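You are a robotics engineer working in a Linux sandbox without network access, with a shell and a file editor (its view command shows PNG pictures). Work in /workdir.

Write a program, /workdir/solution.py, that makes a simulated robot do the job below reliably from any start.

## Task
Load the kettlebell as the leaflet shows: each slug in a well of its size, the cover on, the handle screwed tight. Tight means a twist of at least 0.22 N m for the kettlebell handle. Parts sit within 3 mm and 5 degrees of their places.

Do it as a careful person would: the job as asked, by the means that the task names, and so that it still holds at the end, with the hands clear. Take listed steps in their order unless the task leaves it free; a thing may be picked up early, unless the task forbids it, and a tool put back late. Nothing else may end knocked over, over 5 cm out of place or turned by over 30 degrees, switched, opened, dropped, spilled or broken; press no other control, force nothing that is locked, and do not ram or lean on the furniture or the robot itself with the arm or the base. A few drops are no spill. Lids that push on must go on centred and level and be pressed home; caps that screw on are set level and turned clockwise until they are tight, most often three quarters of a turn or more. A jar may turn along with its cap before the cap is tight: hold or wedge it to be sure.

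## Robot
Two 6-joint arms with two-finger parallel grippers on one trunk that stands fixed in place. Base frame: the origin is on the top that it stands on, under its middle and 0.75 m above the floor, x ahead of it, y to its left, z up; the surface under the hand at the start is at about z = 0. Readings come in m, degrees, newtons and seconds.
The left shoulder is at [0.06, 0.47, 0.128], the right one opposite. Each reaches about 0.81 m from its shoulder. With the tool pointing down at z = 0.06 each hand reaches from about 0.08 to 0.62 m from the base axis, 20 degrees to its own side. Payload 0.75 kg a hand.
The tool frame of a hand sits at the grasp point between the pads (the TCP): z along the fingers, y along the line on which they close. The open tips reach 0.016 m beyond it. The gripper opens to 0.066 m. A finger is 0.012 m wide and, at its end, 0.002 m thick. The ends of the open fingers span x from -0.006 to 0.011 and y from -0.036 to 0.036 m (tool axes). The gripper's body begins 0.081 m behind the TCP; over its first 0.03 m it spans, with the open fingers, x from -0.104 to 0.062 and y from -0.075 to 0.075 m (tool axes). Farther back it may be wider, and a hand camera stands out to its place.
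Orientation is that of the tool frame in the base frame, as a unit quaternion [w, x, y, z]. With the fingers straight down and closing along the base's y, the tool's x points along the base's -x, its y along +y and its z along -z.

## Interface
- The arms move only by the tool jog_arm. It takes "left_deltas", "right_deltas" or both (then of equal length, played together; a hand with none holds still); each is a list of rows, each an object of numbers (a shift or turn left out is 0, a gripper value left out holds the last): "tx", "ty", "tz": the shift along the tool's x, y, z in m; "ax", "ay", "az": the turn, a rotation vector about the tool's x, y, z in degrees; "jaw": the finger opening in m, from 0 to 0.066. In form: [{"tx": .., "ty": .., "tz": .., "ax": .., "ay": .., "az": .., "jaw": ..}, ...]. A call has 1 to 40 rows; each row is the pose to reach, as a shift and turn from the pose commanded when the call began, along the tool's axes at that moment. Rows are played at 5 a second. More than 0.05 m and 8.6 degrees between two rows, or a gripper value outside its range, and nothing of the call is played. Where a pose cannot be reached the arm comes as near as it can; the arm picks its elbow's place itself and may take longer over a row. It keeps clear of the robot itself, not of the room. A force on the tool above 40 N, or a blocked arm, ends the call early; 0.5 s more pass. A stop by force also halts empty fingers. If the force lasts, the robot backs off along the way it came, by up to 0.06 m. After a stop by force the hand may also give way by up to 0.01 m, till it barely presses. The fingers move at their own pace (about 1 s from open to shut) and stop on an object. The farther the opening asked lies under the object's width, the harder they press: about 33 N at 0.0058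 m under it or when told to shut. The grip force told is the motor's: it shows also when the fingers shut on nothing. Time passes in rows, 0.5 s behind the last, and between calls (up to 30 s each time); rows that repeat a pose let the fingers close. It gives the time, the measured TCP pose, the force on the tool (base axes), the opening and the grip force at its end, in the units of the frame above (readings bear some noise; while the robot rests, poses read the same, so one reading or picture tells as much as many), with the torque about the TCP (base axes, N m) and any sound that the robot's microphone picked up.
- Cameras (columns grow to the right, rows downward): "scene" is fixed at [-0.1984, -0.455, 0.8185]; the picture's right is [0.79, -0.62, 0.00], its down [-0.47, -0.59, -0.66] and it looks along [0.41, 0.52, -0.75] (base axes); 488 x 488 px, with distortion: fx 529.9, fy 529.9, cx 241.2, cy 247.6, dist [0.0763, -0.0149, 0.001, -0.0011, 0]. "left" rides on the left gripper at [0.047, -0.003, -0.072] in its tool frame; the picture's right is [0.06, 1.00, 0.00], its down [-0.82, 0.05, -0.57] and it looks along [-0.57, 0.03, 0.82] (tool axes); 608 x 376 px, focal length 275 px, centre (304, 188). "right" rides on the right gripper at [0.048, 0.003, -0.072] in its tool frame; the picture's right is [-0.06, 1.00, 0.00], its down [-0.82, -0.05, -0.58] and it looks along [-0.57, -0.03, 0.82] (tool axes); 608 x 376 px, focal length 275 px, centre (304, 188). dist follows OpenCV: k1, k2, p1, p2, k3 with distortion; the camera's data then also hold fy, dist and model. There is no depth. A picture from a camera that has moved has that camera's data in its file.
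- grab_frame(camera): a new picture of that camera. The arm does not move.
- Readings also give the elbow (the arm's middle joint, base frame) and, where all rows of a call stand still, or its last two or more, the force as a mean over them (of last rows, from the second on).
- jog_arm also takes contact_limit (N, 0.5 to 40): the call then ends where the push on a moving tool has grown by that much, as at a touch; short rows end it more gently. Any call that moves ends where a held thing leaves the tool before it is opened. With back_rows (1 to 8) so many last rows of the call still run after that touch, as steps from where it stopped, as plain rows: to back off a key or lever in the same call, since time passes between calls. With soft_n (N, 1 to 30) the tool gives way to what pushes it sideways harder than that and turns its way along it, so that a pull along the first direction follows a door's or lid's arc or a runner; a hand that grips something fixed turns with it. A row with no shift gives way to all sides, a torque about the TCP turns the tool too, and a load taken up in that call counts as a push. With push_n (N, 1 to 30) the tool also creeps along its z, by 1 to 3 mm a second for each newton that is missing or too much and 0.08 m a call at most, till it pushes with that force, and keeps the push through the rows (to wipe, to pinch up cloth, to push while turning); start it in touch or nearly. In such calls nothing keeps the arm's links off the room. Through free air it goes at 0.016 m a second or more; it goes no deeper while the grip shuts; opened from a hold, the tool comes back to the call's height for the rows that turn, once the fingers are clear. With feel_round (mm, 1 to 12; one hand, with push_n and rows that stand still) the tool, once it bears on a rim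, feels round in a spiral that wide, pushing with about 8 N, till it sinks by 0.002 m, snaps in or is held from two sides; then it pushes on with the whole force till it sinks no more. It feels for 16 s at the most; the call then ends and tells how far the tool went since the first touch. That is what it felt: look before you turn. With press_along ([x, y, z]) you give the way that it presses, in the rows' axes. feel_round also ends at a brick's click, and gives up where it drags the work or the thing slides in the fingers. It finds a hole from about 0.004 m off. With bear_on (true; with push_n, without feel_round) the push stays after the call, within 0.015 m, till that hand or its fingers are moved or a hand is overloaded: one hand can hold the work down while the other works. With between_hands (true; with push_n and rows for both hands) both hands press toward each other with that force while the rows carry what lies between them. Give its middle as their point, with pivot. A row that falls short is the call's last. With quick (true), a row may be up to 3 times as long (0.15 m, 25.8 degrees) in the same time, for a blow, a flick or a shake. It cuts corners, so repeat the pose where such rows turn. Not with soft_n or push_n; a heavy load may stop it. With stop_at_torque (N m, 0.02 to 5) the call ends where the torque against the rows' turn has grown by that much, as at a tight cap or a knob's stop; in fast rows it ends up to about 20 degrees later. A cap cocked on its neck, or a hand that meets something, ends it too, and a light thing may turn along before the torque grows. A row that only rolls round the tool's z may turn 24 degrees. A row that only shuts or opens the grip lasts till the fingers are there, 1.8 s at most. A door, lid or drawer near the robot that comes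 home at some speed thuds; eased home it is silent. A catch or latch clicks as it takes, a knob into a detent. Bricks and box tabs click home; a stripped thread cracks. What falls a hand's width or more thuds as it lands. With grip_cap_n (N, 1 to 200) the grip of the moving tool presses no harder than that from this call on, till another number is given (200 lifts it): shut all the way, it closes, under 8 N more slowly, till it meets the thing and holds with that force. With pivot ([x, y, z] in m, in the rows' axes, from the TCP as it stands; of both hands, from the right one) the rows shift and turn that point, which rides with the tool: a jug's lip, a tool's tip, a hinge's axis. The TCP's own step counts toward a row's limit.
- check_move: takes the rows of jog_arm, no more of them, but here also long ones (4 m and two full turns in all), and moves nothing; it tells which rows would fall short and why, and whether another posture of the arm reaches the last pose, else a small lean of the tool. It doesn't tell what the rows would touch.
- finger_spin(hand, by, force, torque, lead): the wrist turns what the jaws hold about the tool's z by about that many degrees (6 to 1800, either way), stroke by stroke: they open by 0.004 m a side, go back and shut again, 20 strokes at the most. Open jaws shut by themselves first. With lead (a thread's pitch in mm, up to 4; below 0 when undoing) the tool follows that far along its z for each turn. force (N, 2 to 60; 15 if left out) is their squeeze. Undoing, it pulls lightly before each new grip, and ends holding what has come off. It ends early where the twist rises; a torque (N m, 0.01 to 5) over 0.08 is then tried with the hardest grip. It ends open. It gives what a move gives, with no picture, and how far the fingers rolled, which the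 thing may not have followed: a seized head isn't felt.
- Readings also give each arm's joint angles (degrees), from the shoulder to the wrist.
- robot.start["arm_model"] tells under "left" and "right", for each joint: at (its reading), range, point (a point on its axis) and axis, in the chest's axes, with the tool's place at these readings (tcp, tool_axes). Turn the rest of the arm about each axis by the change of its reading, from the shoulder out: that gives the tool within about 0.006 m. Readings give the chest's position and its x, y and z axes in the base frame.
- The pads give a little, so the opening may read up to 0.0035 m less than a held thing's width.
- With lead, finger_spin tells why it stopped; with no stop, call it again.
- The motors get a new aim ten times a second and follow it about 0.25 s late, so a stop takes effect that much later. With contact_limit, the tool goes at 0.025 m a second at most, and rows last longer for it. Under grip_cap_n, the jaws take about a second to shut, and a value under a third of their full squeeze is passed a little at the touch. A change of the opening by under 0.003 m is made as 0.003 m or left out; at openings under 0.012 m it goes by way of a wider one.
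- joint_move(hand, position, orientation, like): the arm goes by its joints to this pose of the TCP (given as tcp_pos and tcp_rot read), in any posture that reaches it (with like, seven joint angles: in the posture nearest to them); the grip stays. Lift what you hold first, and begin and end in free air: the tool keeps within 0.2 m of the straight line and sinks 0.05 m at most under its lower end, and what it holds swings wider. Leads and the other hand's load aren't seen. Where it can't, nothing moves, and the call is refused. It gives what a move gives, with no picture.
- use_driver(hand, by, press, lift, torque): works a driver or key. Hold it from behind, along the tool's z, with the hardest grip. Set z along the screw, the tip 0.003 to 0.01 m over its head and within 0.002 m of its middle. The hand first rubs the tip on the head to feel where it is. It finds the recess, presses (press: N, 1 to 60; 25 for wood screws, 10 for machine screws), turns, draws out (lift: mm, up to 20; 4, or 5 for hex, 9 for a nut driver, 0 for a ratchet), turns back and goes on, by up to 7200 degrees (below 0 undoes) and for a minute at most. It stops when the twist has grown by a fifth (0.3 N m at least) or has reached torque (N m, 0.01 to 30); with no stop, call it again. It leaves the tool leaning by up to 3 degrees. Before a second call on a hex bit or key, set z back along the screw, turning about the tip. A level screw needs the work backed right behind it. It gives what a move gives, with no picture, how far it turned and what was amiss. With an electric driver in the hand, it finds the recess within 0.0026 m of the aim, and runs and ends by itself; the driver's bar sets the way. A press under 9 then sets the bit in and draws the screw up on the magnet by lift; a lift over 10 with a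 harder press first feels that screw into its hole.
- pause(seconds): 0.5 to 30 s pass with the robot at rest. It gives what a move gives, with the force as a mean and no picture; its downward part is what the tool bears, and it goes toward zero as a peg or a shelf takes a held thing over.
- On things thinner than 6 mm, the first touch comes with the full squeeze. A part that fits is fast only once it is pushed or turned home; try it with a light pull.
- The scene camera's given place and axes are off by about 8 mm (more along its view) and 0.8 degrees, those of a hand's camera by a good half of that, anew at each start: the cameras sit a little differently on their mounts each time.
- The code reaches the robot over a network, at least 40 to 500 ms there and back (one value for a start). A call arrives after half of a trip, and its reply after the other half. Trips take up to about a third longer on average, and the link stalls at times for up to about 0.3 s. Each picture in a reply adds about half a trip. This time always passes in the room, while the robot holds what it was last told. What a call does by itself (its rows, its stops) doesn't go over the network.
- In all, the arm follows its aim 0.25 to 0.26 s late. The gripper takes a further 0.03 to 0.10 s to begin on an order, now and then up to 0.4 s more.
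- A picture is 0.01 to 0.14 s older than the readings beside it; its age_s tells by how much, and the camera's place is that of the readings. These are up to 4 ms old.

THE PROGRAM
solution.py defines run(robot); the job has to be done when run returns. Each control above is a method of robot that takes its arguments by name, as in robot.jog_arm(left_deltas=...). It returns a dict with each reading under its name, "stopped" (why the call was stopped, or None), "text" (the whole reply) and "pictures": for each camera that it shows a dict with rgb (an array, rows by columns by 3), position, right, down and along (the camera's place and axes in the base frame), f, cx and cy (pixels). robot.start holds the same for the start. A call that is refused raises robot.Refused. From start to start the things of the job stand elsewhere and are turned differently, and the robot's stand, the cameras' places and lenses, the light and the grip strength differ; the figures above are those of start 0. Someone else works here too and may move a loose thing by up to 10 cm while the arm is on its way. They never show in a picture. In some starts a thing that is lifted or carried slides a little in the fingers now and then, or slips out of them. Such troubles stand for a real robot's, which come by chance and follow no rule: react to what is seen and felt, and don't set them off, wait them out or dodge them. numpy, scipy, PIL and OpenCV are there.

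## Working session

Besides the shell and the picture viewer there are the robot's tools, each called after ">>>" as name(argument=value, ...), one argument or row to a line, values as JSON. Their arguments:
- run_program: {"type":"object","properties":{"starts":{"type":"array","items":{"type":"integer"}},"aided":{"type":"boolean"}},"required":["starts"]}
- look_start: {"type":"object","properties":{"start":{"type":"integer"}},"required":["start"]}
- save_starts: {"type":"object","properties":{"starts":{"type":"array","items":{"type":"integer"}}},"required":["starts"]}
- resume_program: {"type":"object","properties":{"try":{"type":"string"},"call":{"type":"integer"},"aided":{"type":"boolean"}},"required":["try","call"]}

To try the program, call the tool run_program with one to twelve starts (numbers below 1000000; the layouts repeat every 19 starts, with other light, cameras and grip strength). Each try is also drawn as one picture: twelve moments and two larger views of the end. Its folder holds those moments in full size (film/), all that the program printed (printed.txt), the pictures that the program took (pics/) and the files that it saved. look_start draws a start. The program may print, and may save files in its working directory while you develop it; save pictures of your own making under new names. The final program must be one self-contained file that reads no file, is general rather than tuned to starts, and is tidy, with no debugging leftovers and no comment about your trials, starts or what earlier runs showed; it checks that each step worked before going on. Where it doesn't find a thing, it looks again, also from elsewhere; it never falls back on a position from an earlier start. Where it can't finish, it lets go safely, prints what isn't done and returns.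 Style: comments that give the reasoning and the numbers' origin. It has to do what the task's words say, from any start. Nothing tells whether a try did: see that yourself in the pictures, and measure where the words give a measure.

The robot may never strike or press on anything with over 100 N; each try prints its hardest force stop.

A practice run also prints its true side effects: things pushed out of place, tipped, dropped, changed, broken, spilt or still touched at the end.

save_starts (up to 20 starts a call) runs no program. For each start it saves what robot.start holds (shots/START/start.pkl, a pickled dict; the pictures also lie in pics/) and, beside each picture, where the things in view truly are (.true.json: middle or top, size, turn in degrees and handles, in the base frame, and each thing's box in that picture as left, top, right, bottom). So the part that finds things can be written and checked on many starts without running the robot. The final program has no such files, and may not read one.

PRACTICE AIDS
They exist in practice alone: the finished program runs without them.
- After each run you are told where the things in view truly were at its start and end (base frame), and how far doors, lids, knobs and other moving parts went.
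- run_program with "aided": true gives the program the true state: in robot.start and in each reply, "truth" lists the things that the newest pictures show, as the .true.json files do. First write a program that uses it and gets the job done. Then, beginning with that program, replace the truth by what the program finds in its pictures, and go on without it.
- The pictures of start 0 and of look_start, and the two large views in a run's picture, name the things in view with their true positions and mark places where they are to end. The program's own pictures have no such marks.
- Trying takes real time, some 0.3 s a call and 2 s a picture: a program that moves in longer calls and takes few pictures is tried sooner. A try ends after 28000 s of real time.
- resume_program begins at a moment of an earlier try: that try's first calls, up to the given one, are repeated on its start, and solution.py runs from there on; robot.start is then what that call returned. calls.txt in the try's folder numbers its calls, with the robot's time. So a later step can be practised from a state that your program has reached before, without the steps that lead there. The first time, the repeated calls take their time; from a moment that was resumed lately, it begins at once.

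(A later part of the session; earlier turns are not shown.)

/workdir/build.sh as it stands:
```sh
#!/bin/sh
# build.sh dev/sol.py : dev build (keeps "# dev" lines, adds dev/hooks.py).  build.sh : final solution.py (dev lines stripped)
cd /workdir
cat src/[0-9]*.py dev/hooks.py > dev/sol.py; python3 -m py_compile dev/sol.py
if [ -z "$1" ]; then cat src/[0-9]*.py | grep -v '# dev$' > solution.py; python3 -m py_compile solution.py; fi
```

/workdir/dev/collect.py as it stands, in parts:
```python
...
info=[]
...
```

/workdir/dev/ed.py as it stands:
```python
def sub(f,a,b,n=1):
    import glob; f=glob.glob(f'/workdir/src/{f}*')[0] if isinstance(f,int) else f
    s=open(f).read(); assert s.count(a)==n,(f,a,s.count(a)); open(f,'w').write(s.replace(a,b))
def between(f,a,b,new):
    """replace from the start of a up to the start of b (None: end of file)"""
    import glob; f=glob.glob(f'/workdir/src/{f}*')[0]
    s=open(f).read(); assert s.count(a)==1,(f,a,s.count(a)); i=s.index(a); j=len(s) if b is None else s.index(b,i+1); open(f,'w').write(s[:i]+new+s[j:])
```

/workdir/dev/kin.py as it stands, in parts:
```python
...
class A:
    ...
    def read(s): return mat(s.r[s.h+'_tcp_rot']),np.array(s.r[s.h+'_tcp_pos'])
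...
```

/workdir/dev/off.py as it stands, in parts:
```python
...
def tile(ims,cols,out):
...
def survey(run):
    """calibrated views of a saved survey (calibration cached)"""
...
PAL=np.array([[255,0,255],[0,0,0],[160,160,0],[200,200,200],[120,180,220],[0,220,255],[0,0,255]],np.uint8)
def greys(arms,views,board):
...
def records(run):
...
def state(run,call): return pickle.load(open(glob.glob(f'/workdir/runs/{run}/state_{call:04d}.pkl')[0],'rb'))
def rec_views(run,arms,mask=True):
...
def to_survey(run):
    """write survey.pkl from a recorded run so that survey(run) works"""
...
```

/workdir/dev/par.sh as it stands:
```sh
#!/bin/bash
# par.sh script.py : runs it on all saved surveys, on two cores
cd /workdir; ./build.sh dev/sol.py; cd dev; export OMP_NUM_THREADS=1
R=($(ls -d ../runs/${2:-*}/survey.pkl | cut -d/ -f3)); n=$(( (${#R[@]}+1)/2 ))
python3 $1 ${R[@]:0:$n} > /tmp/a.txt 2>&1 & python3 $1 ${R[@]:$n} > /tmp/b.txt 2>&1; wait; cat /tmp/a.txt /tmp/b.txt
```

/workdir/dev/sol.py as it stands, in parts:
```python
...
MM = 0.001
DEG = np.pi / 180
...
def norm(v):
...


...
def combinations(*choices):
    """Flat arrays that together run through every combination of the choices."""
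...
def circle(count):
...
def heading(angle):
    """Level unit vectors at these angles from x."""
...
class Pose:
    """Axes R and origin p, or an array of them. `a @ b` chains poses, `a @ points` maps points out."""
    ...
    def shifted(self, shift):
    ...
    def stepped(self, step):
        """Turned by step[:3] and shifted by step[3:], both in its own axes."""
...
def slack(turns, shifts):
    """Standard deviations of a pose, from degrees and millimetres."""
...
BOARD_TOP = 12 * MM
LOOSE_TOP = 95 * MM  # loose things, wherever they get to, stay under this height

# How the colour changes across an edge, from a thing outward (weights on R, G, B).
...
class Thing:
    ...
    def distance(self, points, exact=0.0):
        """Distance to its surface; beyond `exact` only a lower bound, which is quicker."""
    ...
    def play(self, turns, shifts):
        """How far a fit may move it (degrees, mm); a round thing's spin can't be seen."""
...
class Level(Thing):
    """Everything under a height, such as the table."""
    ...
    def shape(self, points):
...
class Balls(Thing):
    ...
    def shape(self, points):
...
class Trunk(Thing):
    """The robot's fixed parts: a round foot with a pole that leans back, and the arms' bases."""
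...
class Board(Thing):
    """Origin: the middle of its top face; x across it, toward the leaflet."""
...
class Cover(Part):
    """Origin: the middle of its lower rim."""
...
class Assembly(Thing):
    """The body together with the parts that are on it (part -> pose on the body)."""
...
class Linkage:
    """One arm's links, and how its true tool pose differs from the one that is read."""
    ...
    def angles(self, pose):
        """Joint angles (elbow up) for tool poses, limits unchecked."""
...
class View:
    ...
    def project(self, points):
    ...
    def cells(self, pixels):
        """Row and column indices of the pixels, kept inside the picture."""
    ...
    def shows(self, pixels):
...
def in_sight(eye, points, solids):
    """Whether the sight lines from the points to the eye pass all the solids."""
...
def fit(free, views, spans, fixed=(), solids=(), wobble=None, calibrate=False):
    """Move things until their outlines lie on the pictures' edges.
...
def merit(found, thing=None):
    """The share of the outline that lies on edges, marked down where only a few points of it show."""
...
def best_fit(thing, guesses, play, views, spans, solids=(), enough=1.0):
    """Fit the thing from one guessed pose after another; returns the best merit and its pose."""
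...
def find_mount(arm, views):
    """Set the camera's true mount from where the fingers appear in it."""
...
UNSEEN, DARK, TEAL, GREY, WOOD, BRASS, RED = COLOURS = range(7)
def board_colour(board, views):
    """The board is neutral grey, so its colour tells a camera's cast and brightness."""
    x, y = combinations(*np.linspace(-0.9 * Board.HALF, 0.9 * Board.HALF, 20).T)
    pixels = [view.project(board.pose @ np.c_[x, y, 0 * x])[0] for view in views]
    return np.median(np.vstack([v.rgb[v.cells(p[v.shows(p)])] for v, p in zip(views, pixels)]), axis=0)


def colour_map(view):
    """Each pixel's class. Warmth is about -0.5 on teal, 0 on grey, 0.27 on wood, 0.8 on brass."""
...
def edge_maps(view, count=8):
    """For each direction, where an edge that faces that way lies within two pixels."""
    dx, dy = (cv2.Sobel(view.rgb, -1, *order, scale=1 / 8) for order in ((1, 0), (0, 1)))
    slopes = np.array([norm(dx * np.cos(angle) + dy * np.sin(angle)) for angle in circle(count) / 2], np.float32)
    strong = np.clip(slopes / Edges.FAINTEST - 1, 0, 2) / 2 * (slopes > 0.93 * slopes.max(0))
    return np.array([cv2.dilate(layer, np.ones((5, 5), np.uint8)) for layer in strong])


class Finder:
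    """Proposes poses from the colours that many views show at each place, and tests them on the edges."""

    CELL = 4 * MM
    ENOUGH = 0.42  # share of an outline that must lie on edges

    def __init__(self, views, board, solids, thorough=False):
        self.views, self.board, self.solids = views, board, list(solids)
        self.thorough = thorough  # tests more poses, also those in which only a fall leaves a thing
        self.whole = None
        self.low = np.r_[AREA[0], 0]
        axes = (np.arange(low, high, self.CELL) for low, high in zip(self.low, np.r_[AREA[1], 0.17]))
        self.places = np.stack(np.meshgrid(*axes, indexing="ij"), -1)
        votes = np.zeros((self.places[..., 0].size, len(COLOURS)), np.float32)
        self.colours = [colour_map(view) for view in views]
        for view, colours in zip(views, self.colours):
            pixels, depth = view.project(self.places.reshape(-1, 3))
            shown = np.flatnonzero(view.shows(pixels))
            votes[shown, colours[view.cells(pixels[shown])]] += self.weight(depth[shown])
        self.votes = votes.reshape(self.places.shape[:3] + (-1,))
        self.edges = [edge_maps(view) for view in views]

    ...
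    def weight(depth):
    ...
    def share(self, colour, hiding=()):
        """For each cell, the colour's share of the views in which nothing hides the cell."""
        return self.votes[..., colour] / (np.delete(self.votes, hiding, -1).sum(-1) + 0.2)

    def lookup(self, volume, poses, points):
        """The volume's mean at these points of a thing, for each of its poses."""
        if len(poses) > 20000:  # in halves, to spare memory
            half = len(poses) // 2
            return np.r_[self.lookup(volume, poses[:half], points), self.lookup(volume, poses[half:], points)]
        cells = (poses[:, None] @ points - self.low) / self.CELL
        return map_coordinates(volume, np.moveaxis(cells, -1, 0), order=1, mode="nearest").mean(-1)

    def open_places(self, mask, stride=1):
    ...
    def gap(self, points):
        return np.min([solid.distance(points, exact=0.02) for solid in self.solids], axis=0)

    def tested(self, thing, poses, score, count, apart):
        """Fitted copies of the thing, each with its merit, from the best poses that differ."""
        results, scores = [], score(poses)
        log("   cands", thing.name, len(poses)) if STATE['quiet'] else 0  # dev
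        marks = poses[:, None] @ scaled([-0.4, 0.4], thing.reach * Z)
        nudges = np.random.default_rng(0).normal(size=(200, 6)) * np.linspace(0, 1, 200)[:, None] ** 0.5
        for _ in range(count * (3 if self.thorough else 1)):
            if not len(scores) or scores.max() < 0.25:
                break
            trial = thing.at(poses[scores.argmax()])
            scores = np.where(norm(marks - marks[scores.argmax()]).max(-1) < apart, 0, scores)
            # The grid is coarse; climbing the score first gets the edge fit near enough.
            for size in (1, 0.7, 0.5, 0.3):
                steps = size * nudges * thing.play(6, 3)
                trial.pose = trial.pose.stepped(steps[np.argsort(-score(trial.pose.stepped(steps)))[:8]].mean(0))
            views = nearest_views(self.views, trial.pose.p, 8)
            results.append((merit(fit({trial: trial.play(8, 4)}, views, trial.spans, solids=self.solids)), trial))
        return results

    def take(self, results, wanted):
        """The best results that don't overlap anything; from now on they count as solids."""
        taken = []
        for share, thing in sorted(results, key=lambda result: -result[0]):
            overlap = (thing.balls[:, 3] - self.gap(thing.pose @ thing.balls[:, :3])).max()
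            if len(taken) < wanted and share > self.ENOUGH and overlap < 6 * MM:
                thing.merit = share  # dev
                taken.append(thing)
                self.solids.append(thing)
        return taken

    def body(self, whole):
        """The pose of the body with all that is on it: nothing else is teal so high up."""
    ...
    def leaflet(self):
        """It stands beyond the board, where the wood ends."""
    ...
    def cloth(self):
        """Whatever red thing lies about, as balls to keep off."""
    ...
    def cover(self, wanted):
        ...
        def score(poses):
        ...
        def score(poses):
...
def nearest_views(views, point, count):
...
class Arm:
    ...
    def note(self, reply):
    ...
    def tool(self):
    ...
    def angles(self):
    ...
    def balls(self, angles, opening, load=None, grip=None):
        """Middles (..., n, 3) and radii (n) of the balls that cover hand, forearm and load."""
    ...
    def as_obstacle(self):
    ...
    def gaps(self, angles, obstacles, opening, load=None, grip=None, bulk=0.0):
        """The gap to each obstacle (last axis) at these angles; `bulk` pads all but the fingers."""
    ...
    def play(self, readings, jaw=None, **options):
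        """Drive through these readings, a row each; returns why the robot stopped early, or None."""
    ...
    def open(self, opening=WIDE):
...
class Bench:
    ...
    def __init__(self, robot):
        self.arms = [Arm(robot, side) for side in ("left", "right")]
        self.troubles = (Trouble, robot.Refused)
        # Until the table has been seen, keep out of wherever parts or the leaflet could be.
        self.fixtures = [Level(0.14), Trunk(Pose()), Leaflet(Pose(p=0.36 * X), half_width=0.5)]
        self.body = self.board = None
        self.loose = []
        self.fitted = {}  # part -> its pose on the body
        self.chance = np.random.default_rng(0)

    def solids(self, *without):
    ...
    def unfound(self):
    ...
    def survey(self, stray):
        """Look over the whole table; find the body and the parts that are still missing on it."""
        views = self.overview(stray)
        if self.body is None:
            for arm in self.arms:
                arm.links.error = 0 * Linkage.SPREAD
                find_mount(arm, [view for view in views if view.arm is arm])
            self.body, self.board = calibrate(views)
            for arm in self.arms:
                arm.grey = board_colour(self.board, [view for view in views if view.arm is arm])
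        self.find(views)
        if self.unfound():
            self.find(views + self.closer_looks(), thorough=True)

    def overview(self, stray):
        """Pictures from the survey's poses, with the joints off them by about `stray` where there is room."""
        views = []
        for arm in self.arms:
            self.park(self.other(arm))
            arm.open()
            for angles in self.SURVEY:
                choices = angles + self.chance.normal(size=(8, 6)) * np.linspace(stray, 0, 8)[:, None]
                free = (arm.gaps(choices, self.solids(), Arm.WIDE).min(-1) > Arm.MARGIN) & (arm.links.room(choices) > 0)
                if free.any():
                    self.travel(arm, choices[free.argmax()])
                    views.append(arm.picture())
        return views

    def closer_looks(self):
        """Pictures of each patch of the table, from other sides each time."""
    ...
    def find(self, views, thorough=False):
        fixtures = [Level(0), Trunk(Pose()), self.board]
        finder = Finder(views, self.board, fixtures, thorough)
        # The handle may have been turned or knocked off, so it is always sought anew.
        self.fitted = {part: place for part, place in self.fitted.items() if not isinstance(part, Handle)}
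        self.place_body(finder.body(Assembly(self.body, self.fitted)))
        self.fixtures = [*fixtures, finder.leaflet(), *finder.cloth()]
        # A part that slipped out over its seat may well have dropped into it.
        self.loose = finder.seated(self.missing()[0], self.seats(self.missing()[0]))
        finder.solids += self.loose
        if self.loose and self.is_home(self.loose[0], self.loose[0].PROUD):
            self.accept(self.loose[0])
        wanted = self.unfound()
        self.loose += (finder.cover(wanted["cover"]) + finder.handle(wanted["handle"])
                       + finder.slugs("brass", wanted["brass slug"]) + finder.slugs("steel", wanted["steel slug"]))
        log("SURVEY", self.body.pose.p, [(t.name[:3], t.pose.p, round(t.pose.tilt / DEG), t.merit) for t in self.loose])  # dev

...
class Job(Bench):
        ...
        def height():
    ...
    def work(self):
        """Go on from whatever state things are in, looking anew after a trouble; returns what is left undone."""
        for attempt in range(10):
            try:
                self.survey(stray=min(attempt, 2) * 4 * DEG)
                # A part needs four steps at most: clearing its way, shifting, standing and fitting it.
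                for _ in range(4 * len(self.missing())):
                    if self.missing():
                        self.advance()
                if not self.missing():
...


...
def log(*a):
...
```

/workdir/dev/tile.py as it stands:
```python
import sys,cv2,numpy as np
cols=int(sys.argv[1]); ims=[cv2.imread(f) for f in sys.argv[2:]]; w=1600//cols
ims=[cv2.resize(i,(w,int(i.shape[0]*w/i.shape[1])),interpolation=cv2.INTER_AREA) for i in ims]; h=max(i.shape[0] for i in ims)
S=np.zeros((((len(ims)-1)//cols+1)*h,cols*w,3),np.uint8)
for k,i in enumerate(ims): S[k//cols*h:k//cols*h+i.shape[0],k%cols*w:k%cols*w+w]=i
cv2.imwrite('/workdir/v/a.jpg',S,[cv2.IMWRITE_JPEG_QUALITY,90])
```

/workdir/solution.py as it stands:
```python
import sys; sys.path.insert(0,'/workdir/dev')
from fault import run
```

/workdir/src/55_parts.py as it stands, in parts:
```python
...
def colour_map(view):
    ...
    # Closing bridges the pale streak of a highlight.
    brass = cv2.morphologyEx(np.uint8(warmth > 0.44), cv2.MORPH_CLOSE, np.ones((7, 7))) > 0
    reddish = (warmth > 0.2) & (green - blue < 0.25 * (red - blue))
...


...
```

View /workdir/v/a.jpg

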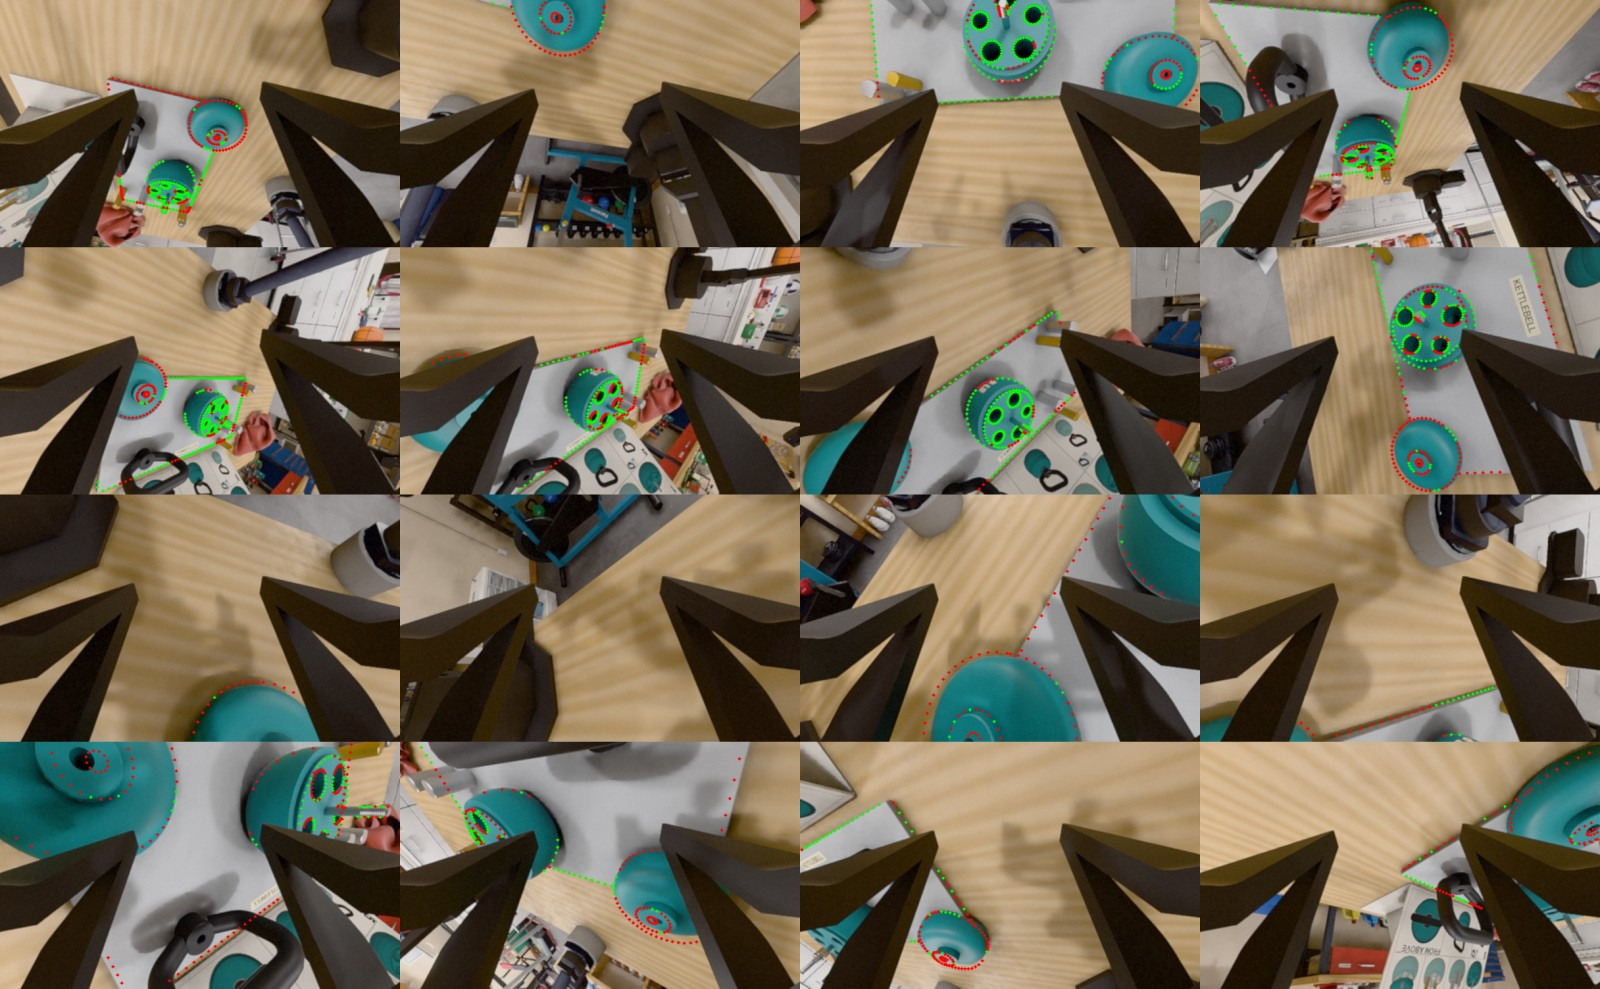

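```bash
cd /workdir/dev && cat > t18.py <<'P'
from off import *
E=np.array([e for f in glob.glob('/workdir/runs/*/calib.pkl') for m,e in pickle.load(open(f,'rb'))[0].values()])/Linkage.SPREAD
print('mean',E.mean(0)); print('std ',E.std(0))
r='017_start59'; J=state(r,68); V=rec_views(r,J.arms); ks=sorted(V); views=[V[k] for k in ks[:32]]
cov=Cover(Pose(p=[0.26,-0.19,0.012])); flat=slack([0,0,10],[30,30,0])
print(best_fit(cov,[cov.pose],cov.play(8,4),nearest_views(views[:16],cov.pose.p,8),cov.spans,[J.body])[0])
for n in (16,32):
    f=fit({J.body:flat,J.board:flat,cov:cov.play(8,5),**{p:p.play(1,3) for p in J.loose}},views[:n],(12,8,5,3,2,2,2),wobble=slack(0.1,0.3),calibrate=True)
    print(np.array([merit([e for e in f if e.view is v]) for v in views[:n]]),merit(f,cov),cov.pose.p*1000,J.body.pose.p*1000)
    for a in J.arms: print(a.links.error/Linkage.SPREAD)
    print(np.std([v.wobble/U for v in views[:n]],0))
P
OMP_NUM_THREADS=1 python3 t18.py
```

```text
mean [-0.08  0.46 -0.26  0.    0.35  0.16  0.03 -0.04  0.34 -0.09 -0.1  -0.06 -0.   -0.01 -0.    0.44 -0.23  1.72 -0.01  1.8   0.18 -0.44]
std  [0.54 0.51 0.47 0.48 0.7  0.69 0.1  0.22 0.26 0.4  0.64 1.06 0.16 0.25 0.44 0.17 0.69 0.4  0.05 0.61 0.83 0.42]
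0.7803992740471869
[0.81 0.75 0.82 0.85 0.83 0.84 0.85 0.91 0.77 0.86 0.83 0.74 0.79 0.74 0.84 0.94] 0.9078947368421053 [ 265.48 -190.17   10.29] [333.24  25.13  85.5 ]
[-0.14 -0.06  0.08 -0.11  0.07 -0.72  0.03 -0.12  0.15 -0.18  0.54 -0.12  0.04 -0.32  1.05  0.32  1.15  1.8   0.05  2.12  0.8   0.41]
[-0.98  0.94 -0.71  1.15 -0.1  -0.6   0.03  0.25 -0.17  0.12  0.75 -1.55 -0.3   0.4  -0.67  0.29 -0.87  1.81 -0.05  2.39 -0.56 -0.39]
[0.06 0.05 0.13 0.22 0.14 0.14]
[0.81 0.75 0.82 0.85 0.83 0.84 0.85 0.9  0.77 0.84 0.82 0.74 0.79 0.74 0.84 0.93 0.33 0.   0.   0.45 0.88 0.83 0.83 0.75 0.73 0.   0.75 0.75 0.62 0.7  0.76 0.6 ] 0.8637795275590551 [ 265.8  -189.96   10.45] [333.44  25.17  85.5 ]
[-0.15 -0.11 -0.36 -0.12  0.07 -0.71  0.03  0.15 -0.09 -0.22  0.47  0.03  0.05 -0.39  1.01  0.19  1.15  1.9   0.05  1.43  0.53  0.63]
[-0.97  0.92 -0.56  1.15 -0.07 -0.59 -0.    0.1  -0.33  0.19  0.59 -1.73 -0.29  0.5  -0.63  0.09 -0.8   1.89 -0.04  2.23 -0.23 -0.77]
[0.08 0.06 0.09 0.2  0.23 0.22]
```

```bash
cd /workdir/dev && cat > t18.py <<'P'
from off import *
for r in glob.glob('/workdir/runs/017_*'): to_survey(os.path.basename(r))
arms,views,T,body,board=survey('017_start59'); greys(arms,views,board); print([a.grey for a in arms.values()])
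F=Finder(views,board,[Level(0),board,Trunk(Pose())]); F.body(Assembly(body,{})); lf=F.leaflet()
take=Finder.take
def t2(s,results,w):
    for m,t in results: print(round(m,2),t.pose.p*1000,t.pose.tilt/DEG,(t.balls[:, 3] - s.gap(t.pose @ t.balls[:, :3])).max())
    return take(s,results,w)
Finder.take=t2; F.cover(1)
teal=F.share(TEAL,[DARK]); print(F.lookup(teal,Pose(p=[[.265,-.19,z] for z in (.02,.03,.04)]),np.zeros((1,3))))
tile([PAL[c] for c in F.colours[8:]],4,'/tmp/a.png')
P
OMP_NUM_THREADS=1 python3 t18.py && python3 tile.py 1 /tmp/a.png
```

```text
[array([112.94, 140.16, 146.75], dtype=float32), array([ 95.73, 115.79, 119.43], dtype=float32)]
0.87 [ 265.86 -190.08    9.51] 9.587674246941443 0.009252440665956011
0.86 [ 265.9  -190.05    9.57] 9.60984015250708 0.009286662459132265
0.86 [ 265.86 -190.03    9.52] 9.606148629905514 0.009165989564825072
0.86 [ 265.93 -190.06    9.53] 9.660894418008985 0.009322024985465001
0.87 [ 265.86 -190.06    9.52] 9.562335360046617 0.009196471096690343
0.87 [ 265.86 -190.09    9.5 ] 9.594839011593526 0.009267007319122212
[0.97 0.97 0.97]
```

View /workdir/v/a.jpg

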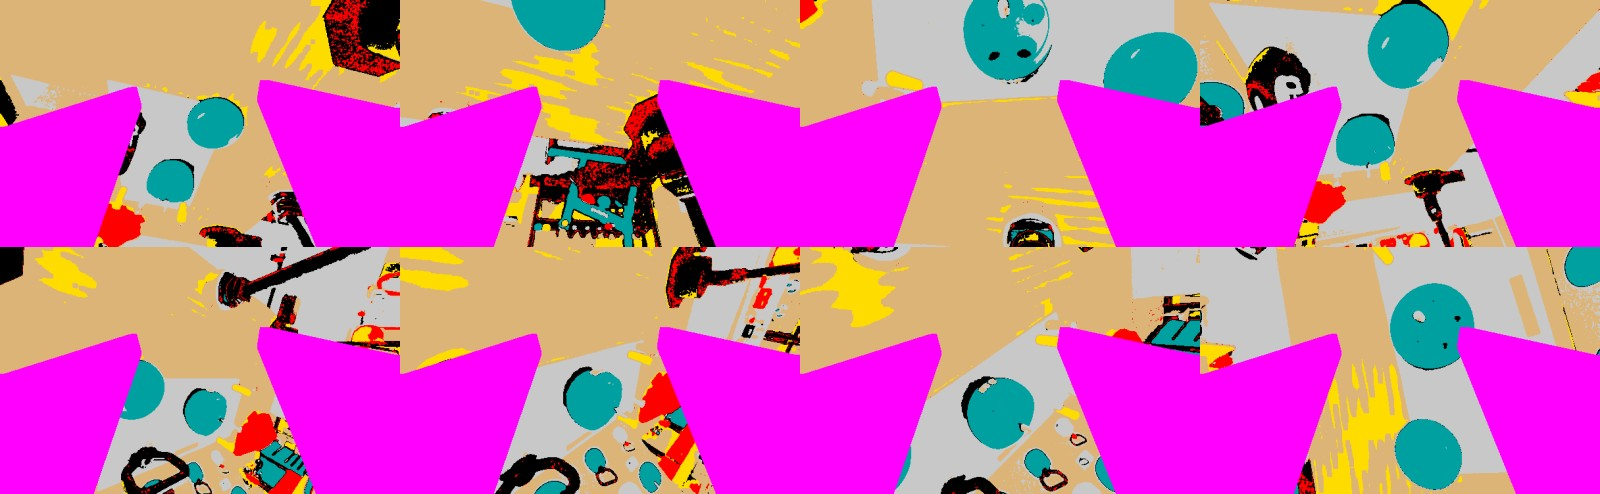

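```bash
cd /workdir/dev && cat > t18.py <<'P'
from off import *
for r in ['017_start59','017_start46','014_start50','013_start41']:
    arms,views,T,body,board=survey(r); greys(arms,views,board); print(r,[a.grey for a in arms.values()],board.pose.p)
    x, y = combinations(*np.linspace(-0.9 * Board.HALF, 0.9 * Board.HALF, 20).T)
    for v in views[8:] if r[-2:]=='59' else []:
        p=v.project(board.pose @ np.c_[x, y, 0 * x])[0]; c=v.rgb[v.cells(p[v.shows(p)])]
        if len(c): print('  ',len(c),*np.percentile(c,[25,50,75],axis=0).round())
P
OMP_NUM_THREADS=1 python3 t18.py
```

```text
017_start59 [array([112.94, 140.16, 146.75], dtype=float32), array([ 95.73, 115.79, 119.43], dtype=float32)] [0.37 0.03 0.01]
   365 [29. 75. 75.] [ 89. 116. 119.] [146. 145. 147.]
   4 [ 16. 100. 107.] [ 20. 109. 116.] [ 22. 113. 119.]
   251 [ 63. 106. 111.] [126. 131. 136.] [153. 152. 154.]
   317 [20. 65. 66.] [ 54. 103. 107.] [133. 132. 135.]
   396 [48. 78. 78.] [109. 124. 129.] [155. 154. 155.]
   340 [40. 70. 67.] [ 89. 112. 116.] [150. 149. 150.]
   338 [45. 78. 78.] [ 99. 109. 112.] [136. 134. 136.]
   240 [31. 89. 93.] [112. 112. 116.] [135. 135. 137.]
017_start46 [array([135.14, 160.74, 159.79], dtype=float32), array([158.24, 172.48, 174.56], dtype=float32)] [ 0.25 -0.07  0.01]
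014_start50 [array([184.51, 189.74, 186.61], dtype=float32), array([151.26, 159.33, 158.33], dtype=float32)] [ 0.28 -0.12  0.01]
013_start41 [array([148.86, 151.84, 145.67], dtype=float32), array([129.51, 135.41, 128.37], dtype=float32)] [ 0.3  -0.03  0.01]
```

```bash
cd /workdir/dev && python3 - <<'P'
from ed import *
sub(55,'''    return np.median(np.vstack([v.rgb[v.cells(p[v.shows(p)])] for v, p in zip(views, pixels)]), axis=0)
''','''    colours = np.vstack([v.rgb[v.cells(p[v.shows(p)])] for v, p in zip(views, pixels)])
    # What stands on the board may hide half of it, but is either coloured or dark.
    pale = colours[colours.min(1) > 0.65 * colours.max(1)]
    return np.median(pale[pale[:, 1] >= np.percentile(pale[:, 1], 30)], axis=0)
''')
sub(55,'''            overlap = (thing.balls[:, 3] - self.gap(thing.pose @ thing.balls[:, :3])).max()
            if len(taken) < wanted and share > self.ENOUGH and overlap < 6 * MM:
''','''            if len(taken) < wanted and share > self.ENOUGH and self.gap(thing.pose @ thing.balls[:, :3]).min() > 3 * MM:
''')
P
../build.sh x; cat > t19.py <<'P'
from off import *
for r in sys.argv[1:]:
    arms,views,T,body,board=survey(r); greys(arms,views,board); found,lf,cl=pickle.load(open(f'/workdir/runs/{r}/found.pkl','rb')); S=[body,lf,*cl,*found]
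    def cols(pts,own=None):
        out=[]
        for v in views:
            p=v.project(pts)[0]; k=v.shows(p); k[k]=in_sight(v.camera.p,pts[k],[s for s in S if s is not own]); out.append(v.rgb[v.cells(p[k])]/v.arm.grey)
        return np.vstack(out)
    W=lambda c:np.percentile((c[:,0]-c[:,2])/(c[:,0]+c[:,2]+0.1),[10,50,90]); of=lambda n:np.vstack([cols(f.pose@f.balls[:,:3],f) for f in found if n in f.name])
    x,y=combinations(np.linspace(-.19,-.145,4),np.r_[-.25:-.08:9j,.08:.25:9j])
    print(r[9:],'wood',W(cols(board.pose@np.c_[x,y,0*x-.012])),'brass',W(of('brass')),'teal',W(of('cover')),'steel',W(of('steel')),np.percentile(of('steel')[:,0],[10]),'handle',np.percentile(of('handle')[:,0],[50,90]),W(of('handle'))[[0,2]])
P
./par.sh t19.py '01[345]*'
```

```text
38 wood [0.16 0.25 0.29] brass [0.61 0.81 0.84] teal [-0.57 -0.44 -0.34] steel [-0.    0.03  0.08] [0.57] handle [0.3  0.43] [0.02 0.1 ]
41 wood [0.25 0.31 0.39] brass [0.7  0.82 0.86] teal [-0.74 -0.58 -0.33] steel [0.   0.04 0.15] [0.54] handle [0.24 0.39] [0.06 0.23]
44 wood [0.18 0.26 0.3 ] brass [0.55 0.74 0.84] teal [-0.64 -0.46 -0.3 ] steel [-0.    0.01  0.05] [0.6] handle [0.27 0.41] [-0.01  0.04]
45 wood [0.22 0.25 0.3 ] brass [0.45 0.72 0.77] teal [-0.53 -0.44 -0.34] steel [-0.    0.02  0.06] [0.57] handle [0.3 0.4] [-0.01  0.05]
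39 wood [0.23 0.26 0.29] brass [0.51 0.77 0.83] teal [-0.57 -0.43 -0.21] steel [-0.    0.02  0.06] [0.59] handle [0.31 0.44] [-0.07  0.01]
42 wood [0.22 0.26 0.3 ] brass [0.5  0.74 0.81] teal [-0.61 -0.49 -0.35] steel [-0.02  0.01  0.06] [0.5] handle [0.15 0.38] [-0.17  0.04]
43 wood [0.2  0.26 0.31] brass [0.53 0.78 0.82] teal [-0.63 -0.45 -0.3 ] steel [-0.    0.03  0.25] [0.6] handle [0.15 0.29] [0.02 0.33]
49 wood [0.21 0.25 0.3 ] brass [0.38 0.74 0.84] teal [-0.67 -0.49 -0.29] steel [-0.03 -0.    0.04] [0.53] handle [0.29 0.43] [-0.06 -0.  ]
50 wood [0.24 0.28 0.35] brass [0.68 0.81 0.85] teal [-0.65 -0.4  -0.14] steel [-0.    0.03  0.09] [0.61] handle [0.29 0.51] [-0.09  0.12]
52 wood [0.22 0.26 0.3 ] brass [0.37 0.77 0.86] teal [-0.53 -0.41 -0.29] steel [0.   0.04 0.12] [0.51] handle [0.31 0.4 ] [0.04 0.14]
46 wood [0.23 0.27 0.33] brass [0.49 0.79 0.85] teal [-0.7  -0.6  -0.38] steel [-0.01  0.02  0.2 ] [0.59] handle [0.24 0.43] [-0.03  0.05]
```

```bash
cd /workdir && sed -i 's/warmth > 0.44/warmth > 0.47/' src/55_parts.py; awk '$1>=78 && $1<=104' runs/017_start59/log.txt | grep -v truth | cut -c1-135; grep -h " in \[" runs/017_*/log.txt | awk '{print $5,$(NF-1),$NF}' | tr -d '[]' | awk '$1<-4{n++; x+=$2; y+=$3; xx+=$2*$2; yy+=$3*$3} END{print n,x/n,y/n,sqrt(xx/n),sqrt(yy/n)}'
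```

```text
78 lifted 26.7 [-0.40 1.10 -6.20]
81 grip steel slug 0.85 [303.5 46.4 140.8] 0.76 moved [0.25 0.020 0.55] 0.98
81 body 0.85 0.20 [-0.12 0.74] [[0.14 -0.050 -0.13 -0.85 -0.38 -0.72]]
81    creep [-0.61 2.36 -18.3] 0.76 [0.20 -1.00 0.10] 0.000
82    creep [-0.99 0.003 -3.20] 0.75 [3.40 -6.40 -1.50] -6.80
83    creep [-1.19 -0.10 2.60] 0.38 [3.10 -7.90 -1.30] -10.2
84    creep [-0.29 0.20 3.11] 0.21 [3.60 -7.60 -2.20] -10.7
85 in [-0.29 0.94 -2.11] [-0.10 -1.40 8.10] foot [-1.23 0.073]
88 grip steel slug 0.89 [301.4 47.9 140.8] 1.65 moved [-1.50 -0.074 0.48] 1.58
88 body 0.73 0.18 [-0.32 0.082] [[0.14 -0.089 -0.19 -1.16 -0.18 0.18]]
88    creep [0.093 0.17 -18.2] 1.65 [2.40 -6.80 -0.90] 0.000
89    creep [-0.61 -0.13 -11.5] 0.43 [1.70 -4.40 -0.80] 1.53
90    creep [-0.31 -0.14 -7.12] 0.54 [1.90 -3.30 -1.00] 5.77
91    creep [0.086 0.059 -4.02] 0.73 [1.20 -2.40 -0.90] 8.01
92    creep [0.38 -0.17 1.37] 0.45 [-2.40 7.20 -5.50] 5.64
93 in [0.34 -0.22 -1.98] [-4.00 0.10 15.2] foot [0.028 0.37]
96 grip steel slug 0.89 [302.6 48.7 138.6] 0.91 moved [-0.23 0.36 0.075] 0.63
96 body 0.77 -0.18 [0.022 0.060] [[0.20 0.025 -0.23 -0.88 -0.21 -0.16]]
96    creep [-0.61 -0.83 -16.1] 0.91 [2.80 -8.60 -1.90] 0.000
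97    creep [-1.01 -1.43 -10.4] 0.48 [3.00 -8.10 -0.60] 0.39
98    creep [0.28 -0.14 -4.48] 0.52 [1.60 -5.50 -1.40] 2.27
99    creep [-0.021 -0.041 -3.87] 0.62 [-0.70 0.50 -2.20] 5.03
100    creep [0.080 -0.35 -3.48] 0.36 [-2.20 6.10 -4.50] 7.54
101    creep [-0.020 -0.36 -0.082] 0.25 [-3.20 7.20 -4.80] 6.75
102 in [0.059 0.50 -10.4] [0.80 -0.40 0.20] foot [-0.58 -0.23]
104 home [-0.29 0.052 5.08] [-1.30 0.20 1.40]
49 -0.234082 -0.116531 0.959503 0.957988
```

```bash
cd /workdir/dev && rm -f ../runs/017_start48/survey.pkl; ./par.sh collect.py '017*'; cat > t20.py <<'P'
from off import *
import re
flat=slack([0,0,10],[30,30,0]); S0=Linkage.SPREAD.copy()
for r in sys.argv[1:]:
    calls=[int(l.split()[0]) for l in open(f'/workdir/runs/{r}/log.txt') if ' refit ' in l]; out=[]
    for hand,parts in (((.2,.5),0),((.6,2),0),((.2,.5),1),((.6,2),1)):
        Linkage.SPREAD=np.r_[S0[:16],slack(*hand)]
        arms,views,T,body,board=survey(r); found,lf,cl=pickle.load(open(f'/workdir/runs/{r}/found.pkl','rb')); P={p:p.play(2,3) for p in found}
        fit({body:flat,board:flat,**(P if parts else {})},views,(6,4,3,2,2),solids=found*parts,wobble=slack(.1,.3),calibrate=True)
        if not parts: fit(P,views,(4,2,2),solids=[body])
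        V=rec_views(r,arms.values()); E=[]
        for c in calls:
            v=V[c]; p=min(found,key=lambda p:p.distance((v.tool@(0.065*Z))[None],1)[0])
            m,q=best_fit(p,[p.pose,*p.pose.shifted(4*MM*heading(circle(6)))],p.play(.1,1),[v],(6,4,3,2),[body,*[f for f in found if f is not p]],0.55)
            if m>0.5: E.append(norm(q.p-p.pose.p)*1000)
        out+=[np.sqrt(np.mean(np.square(E))),max(E)]
    print(r[9:],np.array(out[::2]),np.array(out[1::2]),flush=True)
P
./par.sh t20.py '01[47]*'
```

```text
46 7 84 69 75 68 84 71 70 2.8 | 0.47 0.87 0.26 135648 0 39 0.6
51 7 82 72 75 65 74 74 61 3.2 | 0.57 0.86 0.24 91368 0 39 0.6
53 7 91 75 73 69 84 80 79 2.1 | 0.56 0.90 0.32 88128 0 40 0.6
54 7 94 72 85 84 85 83 76 1.4 | 0.60 0.90 0.27 96120 0 39 0.6
55 7 89 77 84 77 81 81 68 2.3 | 0.58 0.90 0.28 57024 0 37 0.6
56 7 92 74 82 79 75 75 74 1.0 | 0.56 0.85 0.30 126360 0 40 0.6
59 7 87 68 81 70 78 77 69 2.7 | 0.54 0.90 0.22 147312 0 36 0.6
39 [2.34 2.46 1.67 1.76] [3.62 3.86 1.96 2.11]
42 [1.66 1.69 1.45 1.48] [2.13 2.21 1.99 2.09]
43 [2.35 2.36 1.44 1.51] [3.54 3.27 1.98 2.13]
49 [1.96 1.93 1.66 1.71] [2.49 2.72 2.35 2.47]
50 [1.82 1.91 1.59 1.65] [2.76 2.78 2.9  2.95]
52 [1.58 1.76 1.47 1.59] [2.03 2.2  2.02 2.1 ]
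46 [1.54 1.73 1.35 1.46] [2.49 2.72 1.99 2.13]
51 [2.22 2.56 1.63 1.73] [2.97 3.31 2.68 2.73]
53 [1.54 1.66 1.21 1.26] [2.09 2.27 1.87 1.93]
54 [1.59 1.8  1.57 1.62] [2.26 3.11 2.28 2.47]
55 [1.89 2.14 1.36 1.5 ] [2.51 2.93 1.89 2.09]
56 [1.62 1.73 1.47 1.59] [3.02 3.11 2.61 2.78]
59 [1.23 2.1  1.15 1.36] [1.46 2.83 1.46 1.81]
```

```bash
cd /workdir/dev && cat > t18.py <<'P'
from off import *
r='017_start59'; J=state(r,339); R=records(r); a=J.arms[1]; cov=Cover(Pose(p=[.265,-.19,.01])); S=J.solids()+[cov,J.arms[0].as_obstacle()]
print([type(s).__name__ for s in S])
for c in (337,338,339):
    a.note(R[c][3]); print(c,R[c][1],a.q/DEG,a.tool.p,a.force,a.torque,a.gaps(a.angles,S,a.opening)*1000)
a.note(R[338][3]); rows=R[339][2]['right_deltas']; print(len(rows))
for k,row in enumerate(rows):
    p=a.read.stepped(np.array([row[n] for n in("ax", "ay", "az", "tx", "ty", "tz")])*[DEG,DEG,DEG,1,1,1]); q=a.links.angles(p)
    if k>7: print(k+1,np.round(q/DEG),np.round(p.p*1000),round(a.gaps(q,S,a.opening).min()*1000))
P
OMP_NUM_THREADS=1 python3 t18.py
```

```text
['Level', 'Trunk', 'Board', 'Leaflet', 'Balls', 'Handle', 'Slug', 'Slug', 'Slug', 'Slug', 'Slug', 'Body', 'Cover', 'Balls']
337 jog_arm [ 42.6   -8.06 124.46   3.85  44.42  75.74] [ 0.31 -0.22  0.12] [0.3 1.  3. ] [ 0.01 -0.06  0.04] [ 88.64 167.15  77.24 239.25  64.7   66.16 202.46 180.56 159.31 213.6  142.96 115.39  46.55 305.66]
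338 grab_frame [ 42.6   -8.06 124.46   3.85  44.42  75.74] [ 0.31 -0.22  0.12] [0.3 1.  3. ] [ 0.01 -0.06  0.04] [ 88.64 167.15  77.24 239.25  64.7   66.16 202.46 180.56 159.31 213.6  142.96 115.39  46.55 305.66]
339 jog_arm [ 39.33  14.66  89.15   4.82  57.74 138.02] [ 0.43 -0.15  0.15] [0.6 0.2 5.6] [-0.08 -0.1  -0.07] [127.73 273.39 112.53 133.08 264.91  13.27 171.26 127.2  136.2  166.68 104.12  79.9  112.97 230.66]
15
9 [ 41.   6.  99.   5.  54. 115.] [ 393. -165.  153.] 20
10 [ 41.   8.  97.   5.  55. 120.] [ 401. -159.  151.] 14
11 [ 40.  11.  94.   5.  56. 125.] [ 409. -154.  149.] 10
12 [ 40.  13.  91.   5.  57. 130.] [ 417. -149.  146.] 7
13 [ 40.  15.  89.   5.  58. 135.] [ 424. -145.  142.] 7
14 [ 40.  17.  88.   5.  59. 139.] [ 425. -145.  127.] 1
15 [ 40.  18.  91.   5.  59. 140.] [ 414. -154.  101.] -12
```

```bash
cd /workdir/dev && python3 - <<'P'
from ed import *
between(70,'        views = self.overview(stray)','    def overview(','''        views, first = self.overview(stray), self.body is None
        if first:
            self.calibrate(views)
        self.find(views)
        if first:
            # The parts fill in where a picture shows little of the body and the board.
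            fit({part: part.play(2, 3) for part in self.loose}, views, (8, 5, 3, 2, 2),
                fixed=[self.body, self.board], wobble=slack(0.1, 0.3), calibrate=True)
        if self.unfound():
            # What wasn't found could be anywhere, so the hands stay above its height.
            self.fixtures.append(Level(HANDLE_TOP if self.unfound()["handle"] else LOOSE_TOP))
            self.find(views + self.closer_looks(), thorough=True)

    def calibrate(self, views):
        own = {arm: [view for view in views if view.arm is arm] for arm in self.arms}
        for arm in self.arms:
            arm.links.error = 0 * Linkage.SPREAD
            find_mount(arm, own[arm])
        self.body, self.board = calibrate(views)
        for arm in self.arms:
            arm.grey = board_colour(self.board, own[arm])

''')
sub(70,"Level(0.14), Trunk","Level(HANDLE_TOP), Trunk")
sub(20,"LOOSE_TOP = 95 * MM  # loose things, wherever they get to, stay under this height\n","HANDLE_TOP = 140 * MM  # a loose handle, even a standing one, stays under this height\nLOOSE_TOP = 95 * MM  # and all other loose things under this one\n")
sub(70,'''        self.fixtures = [*fixtures, finder.leaflet(), *finder.cloth()]
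''','''        fit({}, views, (5, 3, 2), fixed=[finder.whole, self.board], wobble=slack(0.15, 0.5))
        self.fixtures = [*fixtures, finder.leaflet(), *finder.cloth()]
''')
sub(80,'''                self.survey(stray=min(attempt, 2) * 4 * DEG)
''','''                self.survey(stray=min(attempt, 2) * 4 * DEG)
                if self.unfound():
                    self.survey(stray=8 * DEG)
''')
# memory
sub(55,'''    return np.array([cv2.dilate(layer, np.ones((5, 5), np.uint8)) for layer in strong])''','''    return np.array([cv2.dilate(layer, np.ones((5, 5), np.uint8)) for layer in strong], np.float16)''')
between(55,'        votes = np.zeros((self.places','        self.edges = [','''        self.votes = np.zeros(self.places.shape[:3] + (len(COLOURS),), np.float32)
        self.colours = [colour_map(view) for view in views]
        for (view, colours), (places, votes) in itertools.product(zip(views, self.colours), zip(self.places, self.votes)):
            pixels, depth = view.project(places)
            shown = np.nonzero(view.shows(pixels))
            votes[(*shown, colours[view.cells(pixels[shown])])] += self.weight(depth[shown])
''')
sub(55,"(np.delete(self.votes, hiding, -1).sum(-1) + 0.2)","(sum(self.votes[..., c] for c in COLOURS if c not in hiding) + 0.2)")
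sub(55,'''        if len(poses) > 20000:  # in halves, to spare memory
            half = len(poses) // 2
            return np.r_[self.lookup(volume, poses[:half], points), self.lookup(volume, poses[half:], points)]
        cells = (poses[:, None] @ points - self.low) / self.CELL
        return map_coordinates(volume, np.moveaxis(cells, -1, 0), order=1, mode="nearest").mean(-1)
''','''        def means(poses):
            cells = (poses[:, None] @ points - self.low) / self.CELL
            return map_coordinates(volume, np.moveaxis(cells, -1, 0), order=1, mode="nearest").mean(-1)

        return in_batches(means, poses)
''')
sub(55,"results, scores = [], score(poses)","results, scores = [], in_batches(score, poses)")
sub(55,'''class Finder:''','''def in_batches(function, poses):
    """One number for each pose, computed a few at a time to spare memory."""
    return np.concatenate([[]] + [function(poses[first:first + 10000]) for first in range(0, len(poses), 10000)])


class Finder:''')
sub(55,"return np.min([solid.distance(points, exact=0.02) for solid in self.solids], axis=0)","return in_batches(lambda some: np.min([solid.distance(some, exact=0.02) for solid in self.solids], axis=0), points)")
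sub(55,'''def in_batches(function, poses):
    """One number for each pose, computed a few at a time to spare memory."""
    return np.concatenate([[]] + [function(poses[first:first + 10000]) for first in range(0, len(poses), 10000)])''','''def in_batches(function, items):
    """One number for each of the items, computed a batch at a time to spare memory."""
    return np.concatenate([[]] + [function(items[first:first + 10000]) for first in range(0, len(items), 10000)])''')
P
./par.sh collect.py '0[01][0-47-9]*' | cut -d'|' -f1,2 | awk '{ok=($2==7); m=100; for(i=3;i<=9;i++) if($i<m)m=$i; printf "%s:%s/%s/%s/%s  ",$1,$2,m,$10,$NF}'
```

```text
20:7/60/3.1/0.5  23:7/62/2.8/0.5  24:7/53/3.2/0.5  26:7/70/2.4/0.5  30:7/59/2.9/0.5  31:7/62/2.7/0.5  32:7/69/2.8/0.5  33:7/69/1.8/0.5  34:7/64/2.4/0.5  37:7/71/1.1/0.5  16:7/72/1.4/0.5  17:7/66/2.1/0.5  9:7/68/1.4/0.5  38:7/65/2.2/0.5  41:7/71/3.0/0.5  44:7/76/2.1/0.5  45:7/66/2.5/0.5  39:7/63/3.2/0.5  42:7/65/2.7/0.5  43:7/50/1.9/0.5  49:7/63/2.0/0.5  50:7/58/3.5/0.5  52:7/69/1.9/0.5  46:7/68/2.8/0.5  51:7/62/3.3/0.5  53:7/69/2.1/0.5  54:7/72/1.4/0.5  55:7/68/2.3/0.5  56:7/74/1.0/0.5  59:7/68/2.7/0.5  
```

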